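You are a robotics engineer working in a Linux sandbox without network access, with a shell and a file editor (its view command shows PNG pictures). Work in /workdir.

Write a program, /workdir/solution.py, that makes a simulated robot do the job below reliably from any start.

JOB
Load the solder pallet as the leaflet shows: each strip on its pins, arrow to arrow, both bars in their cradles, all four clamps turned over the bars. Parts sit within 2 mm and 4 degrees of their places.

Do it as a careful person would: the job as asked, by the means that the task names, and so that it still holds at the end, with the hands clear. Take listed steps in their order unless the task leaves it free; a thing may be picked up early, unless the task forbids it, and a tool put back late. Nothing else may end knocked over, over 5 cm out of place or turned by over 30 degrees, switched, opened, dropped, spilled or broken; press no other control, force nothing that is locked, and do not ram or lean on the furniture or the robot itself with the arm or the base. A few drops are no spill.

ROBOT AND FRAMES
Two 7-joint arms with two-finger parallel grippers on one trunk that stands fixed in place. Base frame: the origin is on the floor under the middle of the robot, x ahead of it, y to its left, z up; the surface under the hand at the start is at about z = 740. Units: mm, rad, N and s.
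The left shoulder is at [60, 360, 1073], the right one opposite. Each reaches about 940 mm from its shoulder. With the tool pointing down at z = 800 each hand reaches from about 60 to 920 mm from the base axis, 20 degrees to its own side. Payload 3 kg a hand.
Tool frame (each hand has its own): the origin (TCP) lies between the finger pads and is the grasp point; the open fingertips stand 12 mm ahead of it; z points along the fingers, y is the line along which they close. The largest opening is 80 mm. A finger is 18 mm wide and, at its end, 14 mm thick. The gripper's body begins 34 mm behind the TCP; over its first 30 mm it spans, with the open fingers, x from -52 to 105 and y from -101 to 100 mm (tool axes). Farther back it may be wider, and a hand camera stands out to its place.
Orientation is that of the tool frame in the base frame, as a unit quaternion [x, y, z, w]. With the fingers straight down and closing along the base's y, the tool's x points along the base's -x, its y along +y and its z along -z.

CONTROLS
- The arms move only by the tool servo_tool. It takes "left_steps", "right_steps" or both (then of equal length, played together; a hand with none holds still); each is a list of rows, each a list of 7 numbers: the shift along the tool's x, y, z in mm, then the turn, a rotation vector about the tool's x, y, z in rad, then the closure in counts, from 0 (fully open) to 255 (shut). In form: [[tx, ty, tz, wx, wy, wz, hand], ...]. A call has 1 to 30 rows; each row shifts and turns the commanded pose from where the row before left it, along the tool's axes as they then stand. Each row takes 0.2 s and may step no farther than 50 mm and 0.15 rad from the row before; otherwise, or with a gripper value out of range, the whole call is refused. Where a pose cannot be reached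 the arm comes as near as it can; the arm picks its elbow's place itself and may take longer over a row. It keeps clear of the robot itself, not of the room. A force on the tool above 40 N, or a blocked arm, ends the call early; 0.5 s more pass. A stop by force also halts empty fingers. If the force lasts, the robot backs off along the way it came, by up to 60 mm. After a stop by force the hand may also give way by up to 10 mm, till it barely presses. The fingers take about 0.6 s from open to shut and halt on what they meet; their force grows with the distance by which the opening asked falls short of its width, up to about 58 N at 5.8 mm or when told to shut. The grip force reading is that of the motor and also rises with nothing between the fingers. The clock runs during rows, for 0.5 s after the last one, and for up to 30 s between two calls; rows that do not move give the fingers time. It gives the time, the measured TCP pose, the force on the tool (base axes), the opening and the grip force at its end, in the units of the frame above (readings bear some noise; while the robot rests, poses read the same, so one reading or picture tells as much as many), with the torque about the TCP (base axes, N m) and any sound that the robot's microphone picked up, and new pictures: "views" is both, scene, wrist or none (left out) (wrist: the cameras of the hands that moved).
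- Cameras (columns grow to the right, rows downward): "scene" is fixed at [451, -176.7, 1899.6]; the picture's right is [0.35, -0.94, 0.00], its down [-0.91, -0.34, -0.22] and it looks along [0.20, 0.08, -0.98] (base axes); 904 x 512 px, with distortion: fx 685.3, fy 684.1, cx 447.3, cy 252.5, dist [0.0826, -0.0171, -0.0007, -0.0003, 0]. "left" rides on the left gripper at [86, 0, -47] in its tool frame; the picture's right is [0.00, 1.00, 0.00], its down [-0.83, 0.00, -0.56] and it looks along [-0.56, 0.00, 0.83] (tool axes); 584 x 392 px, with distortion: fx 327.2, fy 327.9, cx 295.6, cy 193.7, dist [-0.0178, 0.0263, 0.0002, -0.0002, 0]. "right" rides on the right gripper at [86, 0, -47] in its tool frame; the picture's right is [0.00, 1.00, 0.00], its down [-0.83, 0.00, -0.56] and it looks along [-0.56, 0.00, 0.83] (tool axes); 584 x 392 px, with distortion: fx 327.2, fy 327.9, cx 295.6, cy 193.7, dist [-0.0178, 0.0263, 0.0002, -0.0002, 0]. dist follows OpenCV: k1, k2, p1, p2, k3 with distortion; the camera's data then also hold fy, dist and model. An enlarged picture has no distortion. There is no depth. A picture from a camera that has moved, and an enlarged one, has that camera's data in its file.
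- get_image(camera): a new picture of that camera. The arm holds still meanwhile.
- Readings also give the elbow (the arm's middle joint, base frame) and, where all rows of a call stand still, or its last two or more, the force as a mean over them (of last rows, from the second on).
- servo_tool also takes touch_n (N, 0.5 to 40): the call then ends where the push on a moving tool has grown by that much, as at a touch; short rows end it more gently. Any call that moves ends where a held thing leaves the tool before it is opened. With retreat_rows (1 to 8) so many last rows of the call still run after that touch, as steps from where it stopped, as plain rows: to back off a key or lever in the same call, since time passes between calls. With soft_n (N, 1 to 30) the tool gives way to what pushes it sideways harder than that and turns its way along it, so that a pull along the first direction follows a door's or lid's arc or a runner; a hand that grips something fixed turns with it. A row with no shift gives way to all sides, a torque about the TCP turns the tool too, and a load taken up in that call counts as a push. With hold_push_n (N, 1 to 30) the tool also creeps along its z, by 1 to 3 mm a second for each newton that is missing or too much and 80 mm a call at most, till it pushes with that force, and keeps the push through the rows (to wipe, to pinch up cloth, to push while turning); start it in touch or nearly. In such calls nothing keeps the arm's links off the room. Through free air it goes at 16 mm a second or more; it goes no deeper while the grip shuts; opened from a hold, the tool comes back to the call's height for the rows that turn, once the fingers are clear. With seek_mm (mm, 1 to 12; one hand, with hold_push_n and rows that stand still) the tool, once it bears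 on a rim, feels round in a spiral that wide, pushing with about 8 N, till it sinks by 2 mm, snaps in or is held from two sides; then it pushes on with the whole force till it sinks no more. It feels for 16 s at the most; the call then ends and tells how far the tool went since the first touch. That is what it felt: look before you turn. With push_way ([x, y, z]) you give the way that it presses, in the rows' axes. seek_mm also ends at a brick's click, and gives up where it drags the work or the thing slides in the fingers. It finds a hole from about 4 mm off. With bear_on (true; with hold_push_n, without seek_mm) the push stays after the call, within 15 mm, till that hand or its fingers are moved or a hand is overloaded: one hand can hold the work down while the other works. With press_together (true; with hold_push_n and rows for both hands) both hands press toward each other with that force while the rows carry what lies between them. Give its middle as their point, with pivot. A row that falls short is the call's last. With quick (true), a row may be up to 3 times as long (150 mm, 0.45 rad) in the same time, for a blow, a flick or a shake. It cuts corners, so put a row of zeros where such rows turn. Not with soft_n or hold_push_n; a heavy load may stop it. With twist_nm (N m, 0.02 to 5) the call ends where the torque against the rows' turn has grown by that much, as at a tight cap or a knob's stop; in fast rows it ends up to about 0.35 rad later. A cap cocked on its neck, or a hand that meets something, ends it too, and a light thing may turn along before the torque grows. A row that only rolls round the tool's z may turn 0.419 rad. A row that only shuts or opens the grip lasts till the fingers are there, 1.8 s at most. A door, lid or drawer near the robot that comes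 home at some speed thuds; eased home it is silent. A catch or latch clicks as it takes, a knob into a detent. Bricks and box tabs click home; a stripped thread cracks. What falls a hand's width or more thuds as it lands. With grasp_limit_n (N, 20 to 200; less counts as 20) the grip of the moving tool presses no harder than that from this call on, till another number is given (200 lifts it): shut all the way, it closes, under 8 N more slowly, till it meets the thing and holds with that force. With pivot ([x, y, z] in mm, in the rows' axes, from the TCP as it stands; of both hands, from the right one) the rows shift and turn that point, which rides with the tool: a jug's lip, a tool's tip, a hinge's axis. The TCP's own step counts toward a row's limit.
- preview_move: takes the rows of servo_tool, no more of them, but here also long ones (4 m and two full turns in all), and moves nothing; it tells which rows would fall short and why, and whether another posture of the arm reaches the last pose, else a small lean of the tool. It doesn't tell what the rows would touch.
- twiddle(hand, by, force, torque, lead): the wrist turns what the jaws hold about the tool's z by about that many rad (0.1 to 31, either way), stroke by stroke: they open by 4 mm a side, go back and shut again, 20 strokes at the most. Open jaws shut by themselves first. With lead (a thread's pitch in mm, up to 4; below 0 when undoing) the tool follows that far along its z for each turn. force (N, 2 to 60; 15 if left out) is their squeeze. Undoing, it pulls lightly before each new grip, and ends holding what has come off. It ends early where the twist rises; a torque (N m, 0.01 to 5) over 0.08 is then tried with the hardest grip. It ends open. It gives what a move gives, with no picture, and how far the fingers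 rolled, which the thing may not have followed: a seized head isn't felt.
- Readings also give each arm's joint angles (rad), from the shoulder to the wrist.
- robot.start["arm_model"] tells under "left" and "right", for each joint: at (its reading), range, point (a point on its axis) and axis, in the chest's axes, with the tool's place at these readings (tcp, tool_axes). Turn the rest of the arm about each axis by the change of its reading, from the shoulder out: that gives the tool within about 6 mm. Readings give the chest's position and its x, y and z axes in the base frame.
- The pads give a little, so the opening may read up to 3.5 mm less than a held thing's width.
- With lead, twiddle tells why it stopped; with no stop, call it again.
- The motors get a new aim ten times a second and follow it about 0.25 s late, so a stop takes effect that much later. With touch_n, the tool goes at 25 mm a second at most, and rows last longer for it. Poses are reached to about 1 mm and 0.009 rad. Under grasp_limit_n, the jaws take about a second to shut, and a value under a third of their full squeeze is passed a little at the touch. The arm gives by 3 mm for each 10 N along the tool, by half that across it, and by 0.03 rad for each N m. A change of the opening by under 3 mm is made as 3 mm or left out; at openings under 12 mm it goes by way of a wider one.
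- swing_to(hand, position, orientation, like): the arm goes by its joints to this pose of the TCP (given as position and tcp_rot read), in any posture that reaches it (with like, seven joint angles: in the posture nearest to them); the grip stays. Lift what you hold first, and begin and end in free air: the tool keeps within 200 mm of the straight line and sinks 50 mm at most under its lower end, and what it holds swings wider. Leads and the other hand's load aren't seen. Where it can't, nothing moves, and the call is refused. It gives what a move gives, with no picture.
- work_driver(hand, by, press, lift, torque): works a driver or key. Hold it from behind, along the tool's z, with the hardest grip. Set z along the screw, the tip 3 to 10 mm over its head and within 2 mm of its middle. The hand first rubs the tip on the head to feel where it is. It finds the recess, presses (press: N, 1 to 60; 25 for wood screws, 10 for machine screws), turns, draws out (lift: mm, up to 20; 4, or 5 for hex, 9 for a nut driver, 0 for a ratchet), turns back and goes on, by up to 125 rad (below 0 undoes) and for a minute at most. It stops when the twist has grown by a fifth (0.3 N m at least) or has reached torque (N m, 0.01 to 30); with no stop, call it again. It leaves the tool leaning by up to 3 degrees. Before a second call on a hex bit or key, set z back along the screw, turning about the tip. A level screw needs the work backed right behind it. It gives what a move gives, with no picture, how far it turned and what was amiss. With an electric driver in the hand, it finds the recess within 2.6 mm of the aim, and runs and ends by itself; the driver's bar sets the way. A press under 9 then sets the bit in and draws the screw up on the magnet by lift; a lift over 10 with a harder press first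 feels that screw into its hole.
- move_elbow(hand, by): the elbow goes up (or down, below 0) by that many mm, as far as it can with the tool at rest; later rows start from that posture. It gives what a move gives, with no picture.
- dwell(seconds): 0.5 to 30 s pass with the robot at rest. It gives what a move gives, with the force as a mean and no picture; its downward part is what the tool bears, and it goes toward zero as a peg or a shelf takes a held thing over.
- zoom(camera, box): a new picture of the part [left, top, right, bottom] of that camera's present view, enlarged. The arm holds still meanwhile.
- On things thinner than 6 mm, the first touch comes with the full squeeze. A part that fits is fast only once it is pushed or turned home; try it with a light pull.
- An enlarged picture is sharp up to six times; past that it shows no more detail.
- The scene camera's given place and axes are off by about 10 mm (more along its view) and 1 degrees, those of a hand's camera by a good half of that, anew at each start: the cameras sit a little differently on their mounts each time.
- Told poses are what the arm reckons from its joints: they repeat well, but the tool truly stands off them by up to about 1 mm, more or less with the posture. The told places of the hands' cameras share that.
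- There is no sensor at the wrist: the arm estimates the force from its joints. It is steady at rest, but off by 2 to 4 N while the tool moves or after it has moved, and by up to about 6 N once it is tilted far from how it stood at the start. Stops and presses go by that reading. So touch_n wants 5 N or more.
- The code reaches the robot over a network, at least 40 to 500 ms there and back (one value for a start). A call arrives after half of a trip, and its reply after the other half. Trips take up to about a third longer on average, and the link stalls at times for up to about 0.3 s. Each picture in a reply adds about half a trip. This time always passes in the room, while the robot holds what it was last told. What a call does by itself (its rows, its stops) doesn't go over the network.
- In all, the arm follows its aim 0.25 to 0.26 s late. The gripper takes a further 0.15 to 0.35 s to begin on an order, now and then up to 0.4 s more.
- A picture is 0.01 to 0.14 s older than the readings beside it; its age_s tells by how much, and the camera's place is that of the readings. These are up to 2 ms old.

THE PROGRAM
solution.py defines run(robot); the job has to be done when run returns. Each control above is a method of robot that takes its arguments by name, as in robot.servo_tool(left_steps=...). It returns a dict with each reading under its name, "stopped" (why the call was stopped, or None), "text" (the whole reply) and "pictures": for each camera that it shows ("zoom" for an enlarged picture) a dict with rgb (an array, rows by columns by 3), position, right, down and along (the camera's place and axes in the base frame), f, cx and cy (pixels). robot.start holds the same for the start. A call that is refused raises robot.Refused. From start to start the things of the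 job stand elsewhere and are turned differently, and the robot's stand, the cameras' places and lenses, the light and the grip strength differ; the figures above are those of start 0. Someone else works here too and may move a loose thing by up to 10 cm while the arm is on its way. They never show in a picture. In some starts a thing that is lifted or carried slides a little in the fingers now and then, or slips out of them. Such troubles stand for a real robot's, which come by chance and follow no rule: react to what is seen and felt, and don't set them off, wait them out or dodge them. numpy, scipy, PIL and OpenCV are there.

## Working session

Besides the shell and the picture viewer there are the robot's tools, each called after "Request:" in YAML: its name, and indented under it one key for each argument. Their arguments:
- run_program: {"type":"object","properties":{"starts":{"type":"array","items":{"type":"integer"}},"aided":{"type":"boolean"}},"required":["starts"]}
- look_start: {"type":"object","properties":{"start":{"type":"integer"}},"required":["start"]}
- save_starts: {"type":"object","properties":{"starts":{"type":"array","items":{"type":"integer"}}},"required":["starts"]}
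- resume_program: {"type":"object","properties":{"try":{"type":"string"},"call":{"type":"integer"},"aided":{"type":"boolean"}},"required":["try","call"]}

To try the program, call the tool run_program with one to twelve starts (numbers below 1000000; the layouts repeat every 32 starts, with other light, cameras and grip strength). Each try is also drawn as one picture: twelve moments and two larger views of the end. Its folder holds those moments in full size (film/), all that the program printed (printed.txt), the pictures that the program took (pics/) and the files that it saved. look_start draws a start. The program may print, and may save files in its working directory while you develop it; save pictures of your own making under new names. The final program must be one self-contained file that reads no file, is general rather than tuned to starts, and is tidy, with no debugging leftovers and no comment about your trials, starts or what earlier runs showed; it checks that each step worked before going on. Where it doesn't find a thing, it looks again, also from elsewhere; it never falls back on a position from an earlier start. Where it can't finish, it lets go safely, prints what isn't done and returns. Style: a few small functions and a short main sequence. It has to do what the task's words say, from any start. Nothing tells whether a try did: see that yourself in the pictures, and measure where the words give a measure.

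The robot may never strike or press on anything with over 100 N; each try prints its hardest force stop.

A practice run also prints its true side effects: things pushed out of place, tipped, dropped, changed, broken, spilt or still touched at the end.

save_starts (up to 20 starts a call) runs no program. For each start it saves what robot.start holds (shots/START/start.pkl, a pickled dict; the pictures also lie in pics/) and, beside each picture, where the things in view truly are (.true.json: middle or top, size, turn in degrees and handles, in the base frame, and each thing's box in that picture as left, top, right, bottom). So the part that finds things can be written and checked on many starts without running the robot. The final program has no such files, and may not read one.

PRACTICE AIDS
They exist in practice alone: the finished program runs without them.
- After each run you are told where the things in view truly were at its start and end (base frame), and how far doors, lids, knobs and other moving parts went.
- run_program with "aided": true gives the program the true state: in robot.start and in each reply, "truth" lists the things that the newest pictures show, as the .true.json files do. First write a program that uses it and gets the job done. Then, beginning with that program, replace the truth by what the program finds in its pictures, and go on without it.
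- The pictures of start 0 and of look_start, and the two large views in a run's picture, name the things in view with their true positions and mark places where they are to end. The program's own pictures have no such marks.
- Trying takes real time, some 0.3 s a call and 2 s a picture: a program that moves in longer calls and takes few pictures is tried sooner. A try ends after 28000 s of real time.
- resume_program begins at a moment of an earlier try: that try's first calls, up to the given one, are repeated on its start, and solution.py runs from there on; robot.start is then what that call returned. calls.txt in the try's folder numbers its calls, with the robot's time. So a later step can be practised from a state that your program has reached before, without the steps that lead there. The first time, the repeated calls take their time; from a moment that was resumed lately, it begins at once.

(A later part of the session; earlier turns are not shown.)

```bash
cd /workdir && ls && wc -l src/*.py && tail -60 runs/050_start536/log.txt | cut -c1-220
```

```text
arrows.pkl
arrows2.pkl
ba_dev.py
base_dev.py
build.sh
cal0.pkl
calls.py
dv.py
ed.py
events.py
final_v45.py
final_v48.py
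lg.sh
lg2.sh
lg3.sh
meas2_dev.py
meas_dev.py
mkresume.py
mont.py
o1.txt
o2.txt
off.py
pics
pv.py
runs
shots
showp.py
sm.py
solution.py
src
src_v18
src_v33
src_v45
start0
story.py
t1.py
t10.py
t11.py
t12.py
t13.py
t14.py
t15.py
t16.py
t17.py
t18.py
t19.py
t2.py
t20.py
t21.py
t22.py
t23.py
t24.py
t25.py
t26.py
t27.py
t28.py
t29.py
t3.py
t30.py
t31.py
t32.py
t33.py
t34.py
t35.py
t36.py
t37.py
t38.py
t39.py
t4.py
t40.py
t41.py
t42.py
t43.py
t44.py
t45.py
t5.py
t6.py
t7.py
t8.py
t9.py
t_plan.py
test_det.py
tl.sh
util_dev.py
   61 src/1_geometry.py
  158 src/2_models.py
  337 src/3_vision.py
  139 src/4_arm.py
  315 src/5_bench.py
  125 src/6_plans.py
  282 src/7_steps.py
   32 src/8_main.py
  156 src/9_dev.py
 1605 total
  <track_pallet [714.7 -118.9 740.2 h-0.0 t0.0] 0.1s
    fit bar [654.1 -118.4 759.2 h90.1 t0.0] 0.92 0.50 33 12466
  <is_seated True 0.0s
  >check_seats 
    >search_pallet 
      .301 l [379.1 429.1 1051.0 h0.1 t0.2] w 18.60 F [-0.5, -0.8, -0.4] j [-0.1, -0.7, -0.1, 2.8, -0.1, 1.1, -0.2] t 682.70 
      .302 l [380.1 430.2 1050.2 h0.1 t0.0] w 18.60 F [0.0, -2.0, 0.4] j [-0.1, -0.7, -0.1, 2.8, -0.1, 1.1, -0.1] t 683.60 
      .303 r [624.8 -151.3 1060.4 h20.5 t9.9] w 80.00 F [-1.4, -0.4, -0.9] j [0.1, 0.3, 0.2, 1.7, -0.1, 1.3, 0.0] t 687.20 
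      pic 87
    <search_pallet  0.3s
    .305 r [765.0 -120.1 871.9 h19.1 t9.7] w 80.00 F [-0.6, 1.8, 0.8] j [0.2, 1.0, 0.2, 1.0, -0.1, 1.3, 0.1] t 690.60 
    pic 88
      fit pallet [714.6 -120.5 740.0 h0.3 t0.0] 0.94 1.00 275 22239
      fit pallet [714.6 -120.5 740.0 h0.3 t0.0] 0.94 0.99 274 22141
    <track_pallet [714.6 -120.5 740.0 h0.3 t0.0] 0.1s
      fit bar [774.4 -119.8 759.0 h90.5 t0.0] 0.97 0.50 22 13676
    <is_seated True 0.0s
      fit blue strip [774.7 -178.3 742.9 h0.2 t0.7] 1.00 1.00 54 4189
    <is_seated True 0.0s
      fit blue strip [774.2 -120.0 742.8 h0.2 t0.2] 1.00 1.00 54 3768
    <is_seated True 0.0s
      fit blue strip [774.7 -61.8 742.5 h0.2 t0.1] 1.00 1.00 54 4274
    <is_seated True 0.0s
    .307 r [669.3 -113.4 858.7 h22.2 t19.7] w 80.00 F [0.4, 1.7, 0.7] j [0.2, 0.8, 0.2, 1.4, -0.1, 1.3, 0.1] t 693.30 
    pic 89
      fit pallet [714.5 -119.8 739.6 h0.4 t0.0] 0.92 0.96 258 19307
      fit pallet [714.5 -119.8 739.6 h0.4 t0.0] 0.92 0.96 258 19295
    <track_pallet [714.5 -119.8 739.6 h0.4 t0.0] 0.1s
      fit bar [654.4 -117.1 758.6 h90.1 t0.0] 0.96 0.59 26 14741
    <is_seated False 0.0s
      fit green strip [654.9 -177.8 742.6 h0.3 t0.7] 0.94 0.96 54 3367
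    <is_seated True 0.0s
      fit green strip [654.2 -120.5 742.9 h0.3 t0.4] 0.92 0.96 54 2519
    <is_seated True 0.0s
      fit green strip [654.0 -62.4 742.7 h0.3 t0.2] 0.96 1.00 56 2845
    <is_seated True 0.0s
    .309 r [666.7 -128.6 859.0 h-37.6 t20.1] w 80.00 F [-0.1, 0.8, 0.9] j [0.2, 0.7, 0.1, 1.6, 0.2, 1.1, 0.8] t 697.40 
    pic 90
      fit pallet [714.5 -119.8 739.6 h0.4 t0.0] 0.95 0.93 286 24076
      fit pallet [714.5 -119.8 739.6 h0.4 t0.0] 0.95 0.93 286 24140
    <track_pallet [714.5 -119.8 739.6 h0.4 t0.0] 0.1s
      fit bar [654.3 -117.5 758.6 h90.2 t0.0] 0.97 0.67 22 12752
    <is_seated False 0.0s
      fit green strip [655.0 -177.9 742.1 h0.3 t0.4] 0.97 0.95 55 2943
    <is_seated True 0.0s
      fit green strip [654.4 -120.3 742.3 h0.3 t0.1] 0.97 0.93 54 2722
    <is_seated True 0.0s
      fit green strip [654.0 -62.3 742.6 h0.3 t0.3] 0.94 0.93 54 3789
    <is_seated True 0.0s
  <check_seats None 1.0s
  <plan None 0.0s
>set_aside  right
<set_aside None 0.0s
.311 r [380.0 -431.3 1049.3 h0.1 t0.5] w 80.00 F [-0.8, 1.0, -0.3] j [-0.0, -0.7, -0.2, 2.8, -0.1, 1.1, -0.1] t 702.00 
.312 r [379.6 -430.0 1050.3 h0.1 t0.2] w 80.00 F [-0.6, 0.7, -0.3] j [-0.1, -0.7, -0.1, 2.8, -0.1, 1.1, -0.1] t 702.90 
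>set_aside  left
<set_aside None 0.0s
.313 l [379.3 430.1 1049.4 h-0.3 t0.3] w 80.00 F [0.6, -3.3, 0.3] j [-0.1, -0.7, -0.1, 2.8, -0.1, 1.1, -0.1] t 706.40 
.314 l [379.4 430.0 1049.5 h-0.2 t0.3] w 80.00 F [0.7, -3.3, 0.3] j [-0.1, -0.7, -0.1, 2.8, -0.1, 1.1, -0.1] t 707.20 
END
```

```bash
cd /workdir && cat src/1_geometry.py src/2_models.py
```

```text
"""Load the solder pallet: blue strips, green strips, the two bars, then the four clamps.

Poses are 4 x 4 matrices in the base frame (mm). A thing's own frame has its origin under its
middle, level with its foot, and x along its length, towards its arrow where it has one.
"""
from collections import Counter
from contextlib import suppress
from dataclasses import dataclass, replace
from functools import cache
from itertools import chain, islice, product

import cv2
import numpy as np
from numpy.linalg import inv, norm
from scipy.optimize import least_squares
from scipy.spatial.transform import Rotation

TABLE = 740.0
DEG = np.pi / 180


# ---------------------------------------------------------------- frames

def frame(x=0, y=0, z=0, rx=0, ry=0, rz=0):
    pose = np.eye(4)
    pose[:3, :3] = Rotation.from_rotvec([rx, ry, rz]).as_matrix()
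    pose[:3, 3] = x, y, z
    return pose


def unframe(pose):
    return np.r_[pose[:3, 3], Rotation.from_matrix(pose[:3, :3]).as_rotvec()]


def apply(pose, points):
    return np.asarray(points, float) @ pose[:3, :3].T + pose[:3, 3]


def heading(pose):
    return np.arctan2(pose[1, 0], pose[0, 0])


def wrap(angle):
    return (angle + np.pi) % (2 * np.pi) - np.pi


def apart(one, other):
    return norm((one - other)[:2, 3])


def raised(pose, height):
    return frame(z=height) @ pose


def level_pose(pose, z):
    return frame(pose[0, 3], pose[1, 3], z, rz=heading(pose))


DOWN = frame(ry=np.pi)
HALF_TURN = frame(rz=np.pi)
EITHER_WAY = (np.eye(4), HALF_TURN)


# ---------------------------------------------------------------- the things of the job

DARK, WHITE, YELLOW, BLUE, GREEN, GREY, SHINY = range(7)


@dataclass(eq=False)
class Model:
    """Edge rows: point, normal away from the shade, depth of the wall below, shade, fine or not.

    Grips: cost, the span between the fingers, the frame of their tips; the usual grip is the first.
    Rolls: the angles about its length, in degrees, at which it may lean.
    Doubt: how much narrower than the span, or lower, it may turn out to sit between the fingers.
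    Pins: boxes that are in the fingers' way but hide nothing from the camera.
    An overturned part has a model of its own, in whose frame the upright model lies at righted.
    """
    name: str
    shade: int
    edges: np.ndarray
    boxes: list
    grips: list = ()
    rolls: tuple = (20,)
    doubt: float = 0
    bevel: float = 0
    cutouts: list = ()
    pins: list = ()
    righted: np.ndarray = None

    @property
    def is_bar(self):
        return self.name == "bar"


@dataclass(eq=False)
class Part:
    model: Model
    pose: np.ndarray

    def covers(self, pose):
        return (abs(apply(inv(self.pose), pose[:3, 3])[:2]) < self.model.boxes[0][1, :2] + 8).all()


def box(x, y, half_x, half_y, low, high):
    return np.array([[x - half_x, y - half_y, low], [x + half_x, y + half_y, high]], float)


def corners(block):
    return np.array(list(product(*block.T)))


def underside(block, pitch):
    xs, ys = (np.linspace(low, high, int((high - low) / pitch) + 2) for low, high in block.T[:2])
    return np.array(list(product(xs, ys, block[:1, 2])))


def footprint(model, margin):
    return underside(box(0, 0, *(model.boxes[0][1, :2] + margin), 0, 0), 10)


def polygon(points, z, shade, step, wall=0, fine=False, hollow=False):
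    points, rows = np.array(points, float), []
    for start, end in zip(points, np.roll(points, -1, 0)):
        length = norm(end - start)
        normal = np.array([end[1] - start[1], start[0] - end[0]]) / length * (-1 if hollow else 1)
        count = max(1, round(length / step))
        rows += [[*(start + (end - start) * (i + 0.5) / count), z, *normal, wall, shade, fine]
                 for i in range(count)]
    return rows


def rim(block, shade, step, **kind):
    (x0, y0, _), (x1, y1, z) = block
    return polygon([(x0, y0), (x1, y0), (x1, y1), (x0, y1)], z, shade, step, **kind)


def ring(x, y, z, radius, shade, count, hollow=False):
    ways = [np.array([np.cos(a), np.sin(a)]) for a in np.arange(count) * 2 * np.pi / count]
    return [[*(way * radius + (x, y)), z, *(-way if hollow else way), 0, shade, True] for way in ways]


def grips_across(span, levels, shifts):
    return [(abs(shift - shifts[0]) / 12 + 10 * levels.index(level), span, frame(-shift, 0, level))
            for level, shift in product(levels, shifts)]


ROWS, COLUMNS = (60, -60), (58, 0, -58)
PLATE, CRADLE_FLOOR = 12.0, 19.0
HOLES = ((-42, 0), (42, -9))
BOARD, SOCKETS = box(0, 0, 46, 17, 9.2, 10.5), box(0, 0, 35.5, 10.8, 10.5, 16)
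BAR_FOOT, BAR_RIB = box(0, 0, 106, 6.8, 0, 4.9), box(0, 0, 75, 6.8, 4.9, 18.9)
WING = box(0, 0, 13.5, 3.2, 28, 45.5)
CLAMPS = [(x, side) for side in (-1, 1) for x in ROWS]
CLAMP_Y = 119


def pallet_model():
    plate = box(0, 0, 121.8, 137.7, 0, PLATE)
    edges, windows, pins = rim(plate, DARK, 12, wall=PLATE), [], []
    for x, y in product(ROWS, COLUMNS):
        windows.append(box(x, y, 38.1, 27.1, 0, PLATE))
        edges += rim(windows[-1], DARK, 18, wall=PLATE, hollow=True)
        edges += polygon([(x + 47.7, y + 0.7), (x + 53.5, y + 6), (x + 47.7, y + 11.3)],
                         PLATE, WHITE, 3, fine=True)
        for dx, dy in HOLES:
            edges += ring(x + dx, y + dy, PLATE, 3.5, YELLOW, 12)
            pins.append(box(x + dx, y + dy, 1.5, 1.5, PLATE, 17.5))
    wings = [box(x, side * CLAMP_Y, 14, 14, PLATE, WING[1, 2]) for x, side in CLAMPS]
    tongues = [box(x + 10, side * CLAMP_Y, 17, 6, PLATE, WING[0, 2]) for x, side in CLAMPS]
    cradles = [box(x, side * 99, 12, 11, PLATE, 24) for x, side in CLAMPS]
    return Model("pallet", DARK, np.array(edges), [plate] + wings + tongues + cradles, cutouts=windows, pins=pins)


def strip_model(name, shade):
    edges = rim(BOARD, shade, 3, wall=1.3)
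    for x, y in product((np.arange(10) - 4.5) * 7.3, (7.2, -7.2)):
        edges += rim(box(x, y, 1.6, 2.25, 12, 16), WHITE, 3.5, fine=True, hollow=True)
    grips = grips_across(21.6, (10.6, 13.2), (0, -12, 12, -24, 24)) + [(8, 71, frame(z=10.6, rz=90 * DEG))]
    return Model(name, shade, np.array(edges), [BOARD, SOCKETS], grips, rolls=(20, 45, 66))


def bar_model():
    edges = rim(BAR_RIB, GREY, 3) + [e for e in rim(BAR_FOOT, GREY, 3) if abs(e[0]) > 78]
    edges += [[end * block[1, 0], y, z, end, 0, 0, SHINY, True]
              for block in (BAR_FOOT, BAR_RIB) for z in block[:, 2] for end in (1, -1) for y in range(-5, 6)]
    grips = grips_across(13.6, (6, 13.2), (36, 46, 56))
    return Model("bar", GREY, np.array(edges), [BAR_FOOT, BAR_RIB], grips, bevel=0.45)


def pins_up(strip):
    board = box(0, 0, 46, 17, 5.5, 6.8)
    edges = rim(board, strip.shade, 3, wall=1.3)
    for x, y in HOLES:
        edges += ring(x, -y, 6.8, 1.6, strip.shade, 20, hollow=True)
    return replace(strip, edges=np.array(edges), boxes=[board], grips=grips_across(34, (2, 4), (24, 12)),
                   rolls=(20,), pins=[box(0, 0, 34, 14, 6.8, 16)], righted=frame(z=16, rx=np.pi))


def on_its_side(bar):
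    half = [(106, -9.45), (106, -4.55), (75, -4.55), (75, 9.45)]
    edges = polygon(half + [(-x, y) for x, y in half[::-1]], 13.6, GREY, 3)
    edges += [[end * x, y, 13.6, end, 0, 0, SHINY, True] for end in (1, -1)
              for x, ys in ((106, np.arange(-8.5, -5, 0.5)), (75, range(-3, 9))) for y in ys]
    return replace(bar, edges=np.array(edges), boxes=[box(0, 0, x, 9.45, 0, 13.6) for x in (106, 75)],
                   grips=grips_across(18.9, (3, 8), (60, 50)), righted=frame(0, -9.45, 6.8, rx=-90 * DEG))


PALLET, BAR = pallet_model(), bar_model()
BLUE_STRIP, GREEN_STRIP = strip_model("blue strip", BLUE), strip_model("green strip", GREEN)
UPRIGHT = {model.name: model for model in (BLUE_STRIP, GREEN_STRIP, BAR)}
OVERTURNED = {BLUE_STRIP: pins_up(BLUE_STRIP), GREEN_STRIP: pins_up(GREEN_STRIP), BAR: on_its_side(BAR)}
LEANING_BAR = replace(BAR, boxes=[box(0, 0, 106, 11.5, 0, 21)], grips=grips_across(23, (5, 9), (36, 46, 56, 20)),
                      doubt=10)

# Where each part belongs, in the pallet's frame and in the leaflet's order.
STRIP_SEATS = [Part(model, frame(x, y, PLATE - BOARD[0, 2]))
               for model, x in zip((BLUE_STRIP, GREEN_STRIP), ROWS) for y in COLUMNS]
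SEATS = STRIP_SEATS + [Part(BAR, frame(x, 0, CRADLE_FLOOR, rz=90 * DEG)) for x in ROWS]
```

```bash
cd /workdir && cat src/3_vision.py
```

```text
# ---------------------------------------------------------------- seeing

class View:
    """A hand camera's picture, with the camera's corrected pose and white balance."""

    def __init__(self, picture, tool, width, mount, gains):
        self.lens, self.tool = picture, tool
        self.told = np.eye(4)
        self.told[:3] = np.c_[picture["right"], picture["down"], picture["along"], picture["position"]]
        self.pose = self.told @ frame(*mount)
        self.rgb = cv2.GaussianBlur(picture["rgb"].astype(np.float32), (0, 0), 0.7) * np.float32(gains)
        red, green, blue = cv2.split(self.rgb)
        self.shades = [-(red + green) / 2, self.rgb.min(2), (red + green) / 2 - blue, blue - red, green - red,
                       self.rgb.min(2) - 1.5 * np.ptp(self.rgb, 2), blue]
        self.open = np.pad(np.ones_like(red[2:-2, 2:-2]), 2)
        for side, block in product((1, -1), (box(0, 7.5, 11, 8.5, -9, 13), box(0, 16, 12, 17, -36, -5))):
            finger = self.pixels(apply(tool, (corners(block) + [0, width / 2, 0]) * [1, side, 1]))
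            cv2.fillConvexPoly(self.open, cv2.convexHull(np.int32(finger)), 0)

    def pixels(self, points, pose=None):
        local = apply(inv(self.pose if pose is None else pose), points)
        depth = np.maximum(local[..., 2], 1)
        x, y = np.clip(local[..., 0] / depth, -2, 2), np.clip(local[..., 1] / depth, -2, 2)
        k1, k2, p1, p2 = self.lens["dist"][:4]
        r2 = x * x + y * y
        swell = 1 + k1 * r2 + k2 * r2 * r2
        x, y = (x * swell + 2 * p1 * x * y + p2 * (r2 + 2 * x * x),
                y * swell + 2 * p2 * x * y + p1 * (r2 + 2 * y * y))
        return np.stack([self.lens["f"] * x + self.lens["cx"], self.lens["fy"] * y + self.lens["cy"]], -1)

    def scale(self, points):
        """Pixels to the millimetre at these points."""
        return self.lens["f"] / norm(points - self.pose[:3, 3], axis=-1)

    def silhouette(self, pose, *blocks):
        mask = np.zeros_like(self.open)
        for block in blocks:
            hull = cv2.convexHull(np.int32(16 * self.pixels(apply(pose, corners(block)))))
            cv2.fillConvexPoly(mask, hull, 1, shift=4)
        return mask * self.open > 0

    def sees(self, points, blockers=()):
        """Which points are in the picture and hidden by neither a finger nor a (pose, box)."""
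        seen = sample(self.open, self.pixels(points)[None])[0] > 0.99
        for pose, block in blockers:
            start = apply(inv(pose), points)
            ray = apply(inv(pose), self.pose[:3, 3]) - start
            hits = (block[:, None] + [[[0.2]], [[-0.2]]] - start) / np.where(abs(ray) < 1e-9, 1e-9, ray)
            seen &= np.maximum(hits.min(0).max(1), 0) > hits.max(0).min(1)
        return seen


def sample(image, pixels):
    pixels = np.float32(pixels)
    return cv2.remap(image, pixels[..., 0], pixels[..., 1], cv2.INTER_LINEAR)


def facing(view, pose, edges):
    return ((apply(inv(pose), view.pose[:3, 3]) - edges[:, :3])[:, :2] * edges[:, 3:5]).sum(1) > 0


def match_edges(view, model, pose, span, blockers=()):
    """For each model edge in sight: its row, the best edge pixel within span, its normal, its step."""
    edges = model.edges[(model.edges[:, 7] == 0) | (span <= 4)].copy()
    edges[:, 2] -= facing(view, pose, edges) * edges[:, 5]
    own = [(pose, block) for block in model.boxes[bool(model.cutouts):]]
    edges = edges[view.sees(apply(pose, edges[:, :3]), own + list(blockers))]
    if len(edges) < 8:
        return None
    outward = np.c_[edges[:, 3:5], np.zeros(len(edges))]
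    here, out, along = (view.pixels(apply(pose, edges[:, :3] + step))
                        for step in (0, outward, np.cross(outward, [0, 0, 1])))
    normal = (along - here)[:, ::-1] * [1, -1]
    normal *= (np.sign((normal * (out - here)).sum(1)) / norm(normal, axis=1))[:, None]
    offsets = np.arange(-span - 1.5, span + 1.6, 0.5)
    line = here[:, None] + offsets[:, None] * normal[:, None]
    profile = np.choose(edges[:, 6:7].astype(int), [sample(shade, line) for shade in view.shades])
    drop = (profile[:, :-4] - profile[:, 4:]) * (sample(view.open, line[:, :-4]) * sample(view.open, line[:, 4:]))
    drop = np.where(edges[:, 6:7] == SHINY, abs(drop), drop)
    offsets, rows = offsets[2:-2], np.arange(len(edges))
    best = (drop * (1 - 0.4 * (offsets / span) ** 2))[:, 1:-1].argmax(1) + 1
    before, peak, after = (drop[rows, best + i] for i in (-1, 0, 1))
    shift = np.clip((after - before) / np.maximum(4 * peak - 2 * before - 2 * after, 1e-3), -1, 1)
    return edges, here + (offsets[best] + shift / 2)[:, None] * normal, normal, peak


def misses(view, matches, pose, camera=None):
    edges, found, normal, step = matches
    return ((view.pixels(apply(pose, edges[:, :3]), camera) - found) * normal).sum(1) * (step > 5)


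FLAT = (1e3, 1e3, 1e-3, 1e-5, 1e-5, 10)
LEVEL = (1e3, 1e3, 0.5, 1e-3, 1e-3, 10)
LOOSE = (1e3, 1e3, 10, 0.05, 0.05, 10)
ASKEW = (1e3, 1e3, 10, 0.2, 0.2, 10)
SLID = (20, 1, 5, 1e-5, 1e-5, 1e-5)
SWUNG = (20, 1, 5, 0.005, 0.2, 0.02)


@dataclass
class Fit:
    """A fitted pose, the shares of the outline and of the fine marks in sight that agree with it,
    the summed contrast of the agreeing edges, and the matches of the agreeing marks."""
    pose: np.ndarray
    outline: float = 0
    detail: float = 0
    evidence: float = 0
    marks: tuple = ((),)

    @property
    def quality(self):
        return self.outline + self.detail

    @property
    def rank(self):
        """For choosing among fits. The outline counts most, as clutter can pass for fine marks."""
        return self.outline ** 4 * (0.5 + self.detail)


def align(view, model, pose, give=FLAT, spans=(8, 5, 3, 2), blockers=()):
    """Fit the model's edges to the picture. give is how freely each of the six axes may change."""
    start, change = pose, np.zeros(6)
    for span in spans:
        matches = match_edges(view, model, pose, span, blockers)
        if matches is None:
            return Fit(pose)
        fine = matches[0][:, 7] > 0

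        def errors(change):
            miss = misses(view, matches, start @ frame(*change))
            damping = np.sqrt(np.hypot(1, miss / (0.2 * span)) + abs(miss) / span) * (2 - fine)
            return np.r_[miss / damping, change / give]

        change = least_squares(errors, change, method="lm", x_scale=(1, 1, 1, 0.02, 0.02, 0.02), xtol=1e-4).x
        pose = start @ frame(*change)
    scale = view.scale(apply(pose, matches[0][:, :3]))
    tolerance = np.clip(0.4 * scale, 1.2, 1.8) + model.bevel * scale * ~fine
    agree = (abs(misses(view, matches, pose)) < tolerance) & (matches[3] > 5)
    shares = [agree[kind].sum() / max(kind.sum(), 20) for kind in (~fine, fine)]
    return Fit(pose, *shares, matches[3][agree].sum(), tuple(m[agree & fine] for m in matches))


def support(view, model, pose):
    """How well the picture's edges lie at the model's fine marks."""
    matches = match_edges(view, model, pose, 1.5)
    if matches is None:
        return 0
    return (np.clip(matches[3], 0, 25) * matches[0][:, 7] / np.hypot(1, misses(view, matches, pose))).sum()


def lengthwise(view, model, pose, reach):
    """The pose, shifted along the part to where its cross edges show best."""
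    return max((pose @ frame(x) for x in np.arange(-reach, reach, 0.5)), key=lambda p: support(view, model, p))


def level_grid(xs, ys, z):
    return np.stack(np.broadcast_arrays(xs[:, None], ys, z), -1)


def top_view(view, points):
    """The picture's colours at a level grid of points, and which of them it shows."""
    pixels, ray = view.pixels(points), view.pose[:3, 3] - points
    steep = norm(ray[..., :2], axis=2) < 1.7 * ray[..., 2]
    return sample(view.rgb, pixels), steep & (sample(view.open, pixels) > 0.99)


def table_like(rgb, table):
    tint = np.log((rgb + 3) / table)
    return (np.ptp(tint, axis=-1) < 0.15) & (tint[..., 1] > -1)


def table_colour(view, table):
    """The table's colour as bright as this picture shows it."""
    bare = view.rgb[table_like(view.rgb, table)]
    return np.median(bare, 0) if len(bare) > 5000 else table


def likeness(rgb, shade, table):
    """From 0 to 1, how much each pixel looks like a thing of this shade rather than the table."""
    red, green, blue = np.moveaxis(rgb + 3, -1, 0)
    light = (red + green) / (table[0] + table[1])
    if shade == DARK:
        return np.clip((0.75 - light) / 0.2, 0, 1)
    if shade == GREY:
        warmth = np.log((red + green) / (2 * blue)) / np.log((table[0] + table[1]) / (2 * table[2]))
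        return np.clip((0.8 - abs(warmth)) / 0.35, 0, 1) * np.clip((light - 0.5) / 0.15, 0, 1)
    excess = blue - (red + green) / 2 if shade == BLUE else green - np.maximum(red, blue)
    level = 0.16 if shade == BLUE else 0.06
    mask = np.float32(np.clip(excess / table.mean() / level - 0.5, 0, 1))
    return cv2.morphologyEx(mask, cv2.MORPH_CLOSE, cv2.getStructuringElement(cv2.MORPH_ELLIPSE, (7, 7)))


def candidates(view, model, table, middle, radius, count, ignored=()):
    """Rough poses on the table where the model's outline matches the top view, but for the ignored masks."""
    block, pitch = model.boxes[0], 4 if model is PALLET else 2
    reach = pitch * int((norm(block[1, :2]) + 12) / pitch)
    z = TABLE + (12 if model is BAR else block[1, 2])
    steps = np.arange(-radius - reach, radius + reach + 0.1, pitch)
    points = level_grid(middle[0] + steps, middle[1] + steps, z)
    rgb, valid = top_view(view, points)
    look = np.float32((2 * likeness(rgb, model.shade, table) - 1) * valid)
    for mask in ignored:
        look[sample(np.float32(mask), view.pixels(points)) > 0] = -0.4
    steps = np.arange(-reach, reach + 0.1, pitch)
    grid = level_grid(steps, steps, 0)
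    angles, scores = np.arange(0, 180, 4 if model is BAR else 6) * DEG, []
    for angle in angles:
        local = apply(frame(rz=-angle), grid)[..., :2]

        def within(area, margin=0):
            return ((local > area[0, :2] - margin) & (local < area[1, :2] + margin)).all(-1)

        inside = within(block) & ~np.any([within(c) for c in model.cutouts], axis=0)
        around = within(block, 12) & ~inside & (within(block) | ~within(block, 4))
        stencil = np.float32(inside / inside.sum() - around / around.sum()) / 2
        scores.append(cv2.matchTemplate(look, stencil, cv2.TM_CCORR))
    best, turn, edge = np.max(scores, 0), np.argmax(scores, 0), reach // pitch
    poses = []
    while len(poses) < count and best.max() > 0.3:
        row, column = np.unravel_index(best.argmax(), best.shape)
        poses.append(frame(*points[row + edge, column + edge, :2], TABLE, rz=angles[turn[row, column]]))
        taken = cv2.boxPoints(((float(column), float(row)), (3.2 * block[1, 1] / pitch + 6, 3 * block[1, 0] / pitch),
                               -angles[turn[row, column]] / DEG))
        cv2.fillConvexPoly(best, np.int32(taken), 0)
    return poses


def arrow_lead(view, pose):
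    """Above 0 if a strip's white arrow is at the pose's +x end, below 0 if it is at the other."""
    patch = underside(box(42, 3, 3, 12, BOARD[1, 2], 0), 0.5)
    x, y, _ = patch.T
    arrow, sheen = x + abs(y - 6) < 44.6, np.c_[patch, y * y]
    lead = 0
    for end, sign in ((pose, 1), (pose @ HALF_TURN, -1)):
        seen = view.sees(apply(end, patch), [(end, SOCKETS + [[-1, -1, 0], [1, 1, 0.5]])])
        if arrow[seen].sum() >= 8:
            white = sample(view.shades[WHITE], view.pixels(apply(end, patch[seen]))[None])[0]
            contrast = np.linalg.lstsq(np.c_[arrow, sheen][seen], white, rcond=None)[0][0]
            lead += sign * seen[arrow].mean() * (contrast - 26)
    return lead


def find_pallet(view, middle, radius, guesses=()):
    """The pallet's best fit anywhere near middle, with height and tilt left loose, or None."""
    table = np.percentile(view.rgb.reshape(-1, 3), 70, axis=0)
    fits = [align(view, PALLET, rough @ turn, LOOSE, (16, 10, 6, 3, 2))
            for rough in [*candidates(view, PALLET, table, middle, radius, 2), *guesses] for turn in EITHER_WAY]
    fits = [fit for fit in fits if fit.outline > 0.4 and fit.detail > 0.3 and len(fit.marks[0]) >= 25]
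    return max(fits, key=lambda fit: fit.marks[3].sum(), default=None)


def lies_free(view, part, table):
    """Whether the table shows along both sides of the part, as it does not for a print on the leaflet."""
    edges, table = part.model.edges[part.model.edges[:, 7] == 0], table_colour(view, table)
    points = edges[:, :3] + np.c_[5 * edges[:, 3:5], -edges[:, 2] * facing(view, part.pose, edges)]
    points = apply(part.pose, points)
    bare, seen = table_like(sample(view.rgb, view.pixels(points)[None])[0], table), view.sees(points)
    return all((bare & side).sum() > 0.6 * side.sum() + 2 for side in (seen & (edges[:, 4] == y) for y in (1, -1)))


def on_pallet(pallet, part):
    points = apply(inv(pallet) @ part.pose, footprint(part.model, -3))
    return (abs(points[:, :2]) < PALLET.boxes[0][1, :2]).all(1).any()


def fit_from(view, model, starts, give):
    """The best fit from any of these starts that leaves the part lying on something."""
    spans = (max(8 * view.scale(starts[0][:3, 3]), 6), 5, 3, 2)
    fits = [align(view, model, start, give, spans) for start in starts]
    steepest = (max(model.rolls) + 12) * DEG
    fit = max((fit for fit in fits if fit.pose[2, 2] > np.cos(steepest) and -4 < fit.pose[2, 3] - TABLE < 50),
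              key=lambda fit: fit.rank, default=Fit(starts[0]))
    if fit.outline < 0.3:
        return fit
    if model.is_bar:
        starts = [lengthwise(view, model, fit.pose @ frame(x), 10) for x in range(-60, 61, 20)]
        return max((align(view, model, start, give, (3, 2)) for start in starts), key=lambda fit: fit.rank)
    return align(view, model, fit.pose, give, spans) if fit.outline < 0.9 else fit


def fit_flat(view, part, pallet):
    rough = level_pose(part.pose, pallet[2, 3])
    return Fit(rough) if on_pallet(pallet, part) else fit_from(view, part.model, [rough], FLAT)


def fit_askew(view, part, pallet):
    """Fit a part that may lie on something or lean against it, but cannot reach into the table."""
    model, rough = part.model, level_pose(part.pose, pallet[2, 3])
    ray = view.pose[:3, 3] - apply(rough, [0, 0, 10])
    pitch = 12 / model.boxes[0][1, 0]
    tilts = [(0, 0), (0, pitch), (0, -pitch)] + [(side * roll * DEG, 0) for roll in model.rolls for side in (1, -1)]
    starts = [frame(*ray / ray[2] * height) @ rough @ frame(0, 0, 10, *tilt) @ frame(z=-10)
              for height in (4, 16, 28)[:2 + model.is_bar] for tilt in tilts]
    fit = fit_from(view, model, [part.pose, *starts], ASKEW)
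    ends = apply(fit.pose, corners(model.boxes[0]) * [1, 0, 1])
    sunk = max(pallet[2, 3] - ends[:, 2].min(), 0)
    return replace(fit, pose=frame(*ray / ray[2] * sunk) @ fit.pose)


def fit_part(view, model, rough, pallet):
    """(merit, part) for what lies about there; the merit is 0 if it cannot be told for such a part."""
    scale = view.scale(rough[:3, 3])
    close = scale > 1.2
    postures = [Part(model, rough)]
    if close or model.is_bar:
        postures += [Part(OVERTURNED[model], rough @ turn) for turn in EITHER_WAY]
    for method in (fit_flat, fit_askew) if close else (fit_flat,):
        fit, posture = max(((method(view, part, pallet), part.model) for part in postures),
                           key=lambda option: option[0].rank)
        if fit.outline > 0.92 and fit.detail > (0.4 if model.is_bar else 0.8):
            break
    least_outline, least_detail = (0.87, 0.35) if model.is_bar else (0.78, 0.6) if close else (0.6, 0)
    if fit.outline < least_outline or fit.detail < least_detail:
        return 0, Part(model, rough)
    merit = fit.rank * scale * view.sees(apply(fit.pose, posture.edges[:, :3])).mean()
    roll = np.arctan2(*fit.pose[2, 1:3])
    if model.is_bar and abs(roll) > 18 * DEG:
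        return merit, Part(LEANING_BAR, fit.pose @ frame(z=posture.boxes[1][1, 2] / 2, rx=-roll) @ frame(z=-10.5))
    backwards = posture in (BLUE_STRIP, GREEN_STRIP) and arrow_lead(view, fit.pose) < 0
    return merit, Part(posture, fit.pose @ HALF_TURN if backwards else fit.pose)


def find_held(view, model, expected):
    """The pose of the part in the fingers, which may have slid or swung there, or None."""
    if model.is_bar:
        starts = [lengthwise(view, model, expected @ frame(z=-z), 8) for z in range(8)]
        fit = align(view, model, max(starts, key=lambda start: support(view, model, start)), SLID, (3, 2))
        slide = apply(inv(expected), fit.pose[:3, 3])
        return expected @ frame(*slide * (abs(slide) > (1.5, 0, 1.5))) if fit.quality > 0.9 else None
    starts = [view.tool @ frame(x=slide, ry=swing * DEG) @ inv(view.tool) @ expected
              for slide, swing in product((0, -6, 6), (0, -12, 12))]
    fits = [align(view, model, start, SWUNG, (20, 10, 4, 2)) for start in starts]
    fits += [align(view, model, expected @ frame(z=z), SWUNG, (4, 3, 2)) for z in (0, -2, -4)]
    best = max(fits, key=lambda fit: fit.evidence)
    return best.pose if best.outline > 0.6 else None
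```

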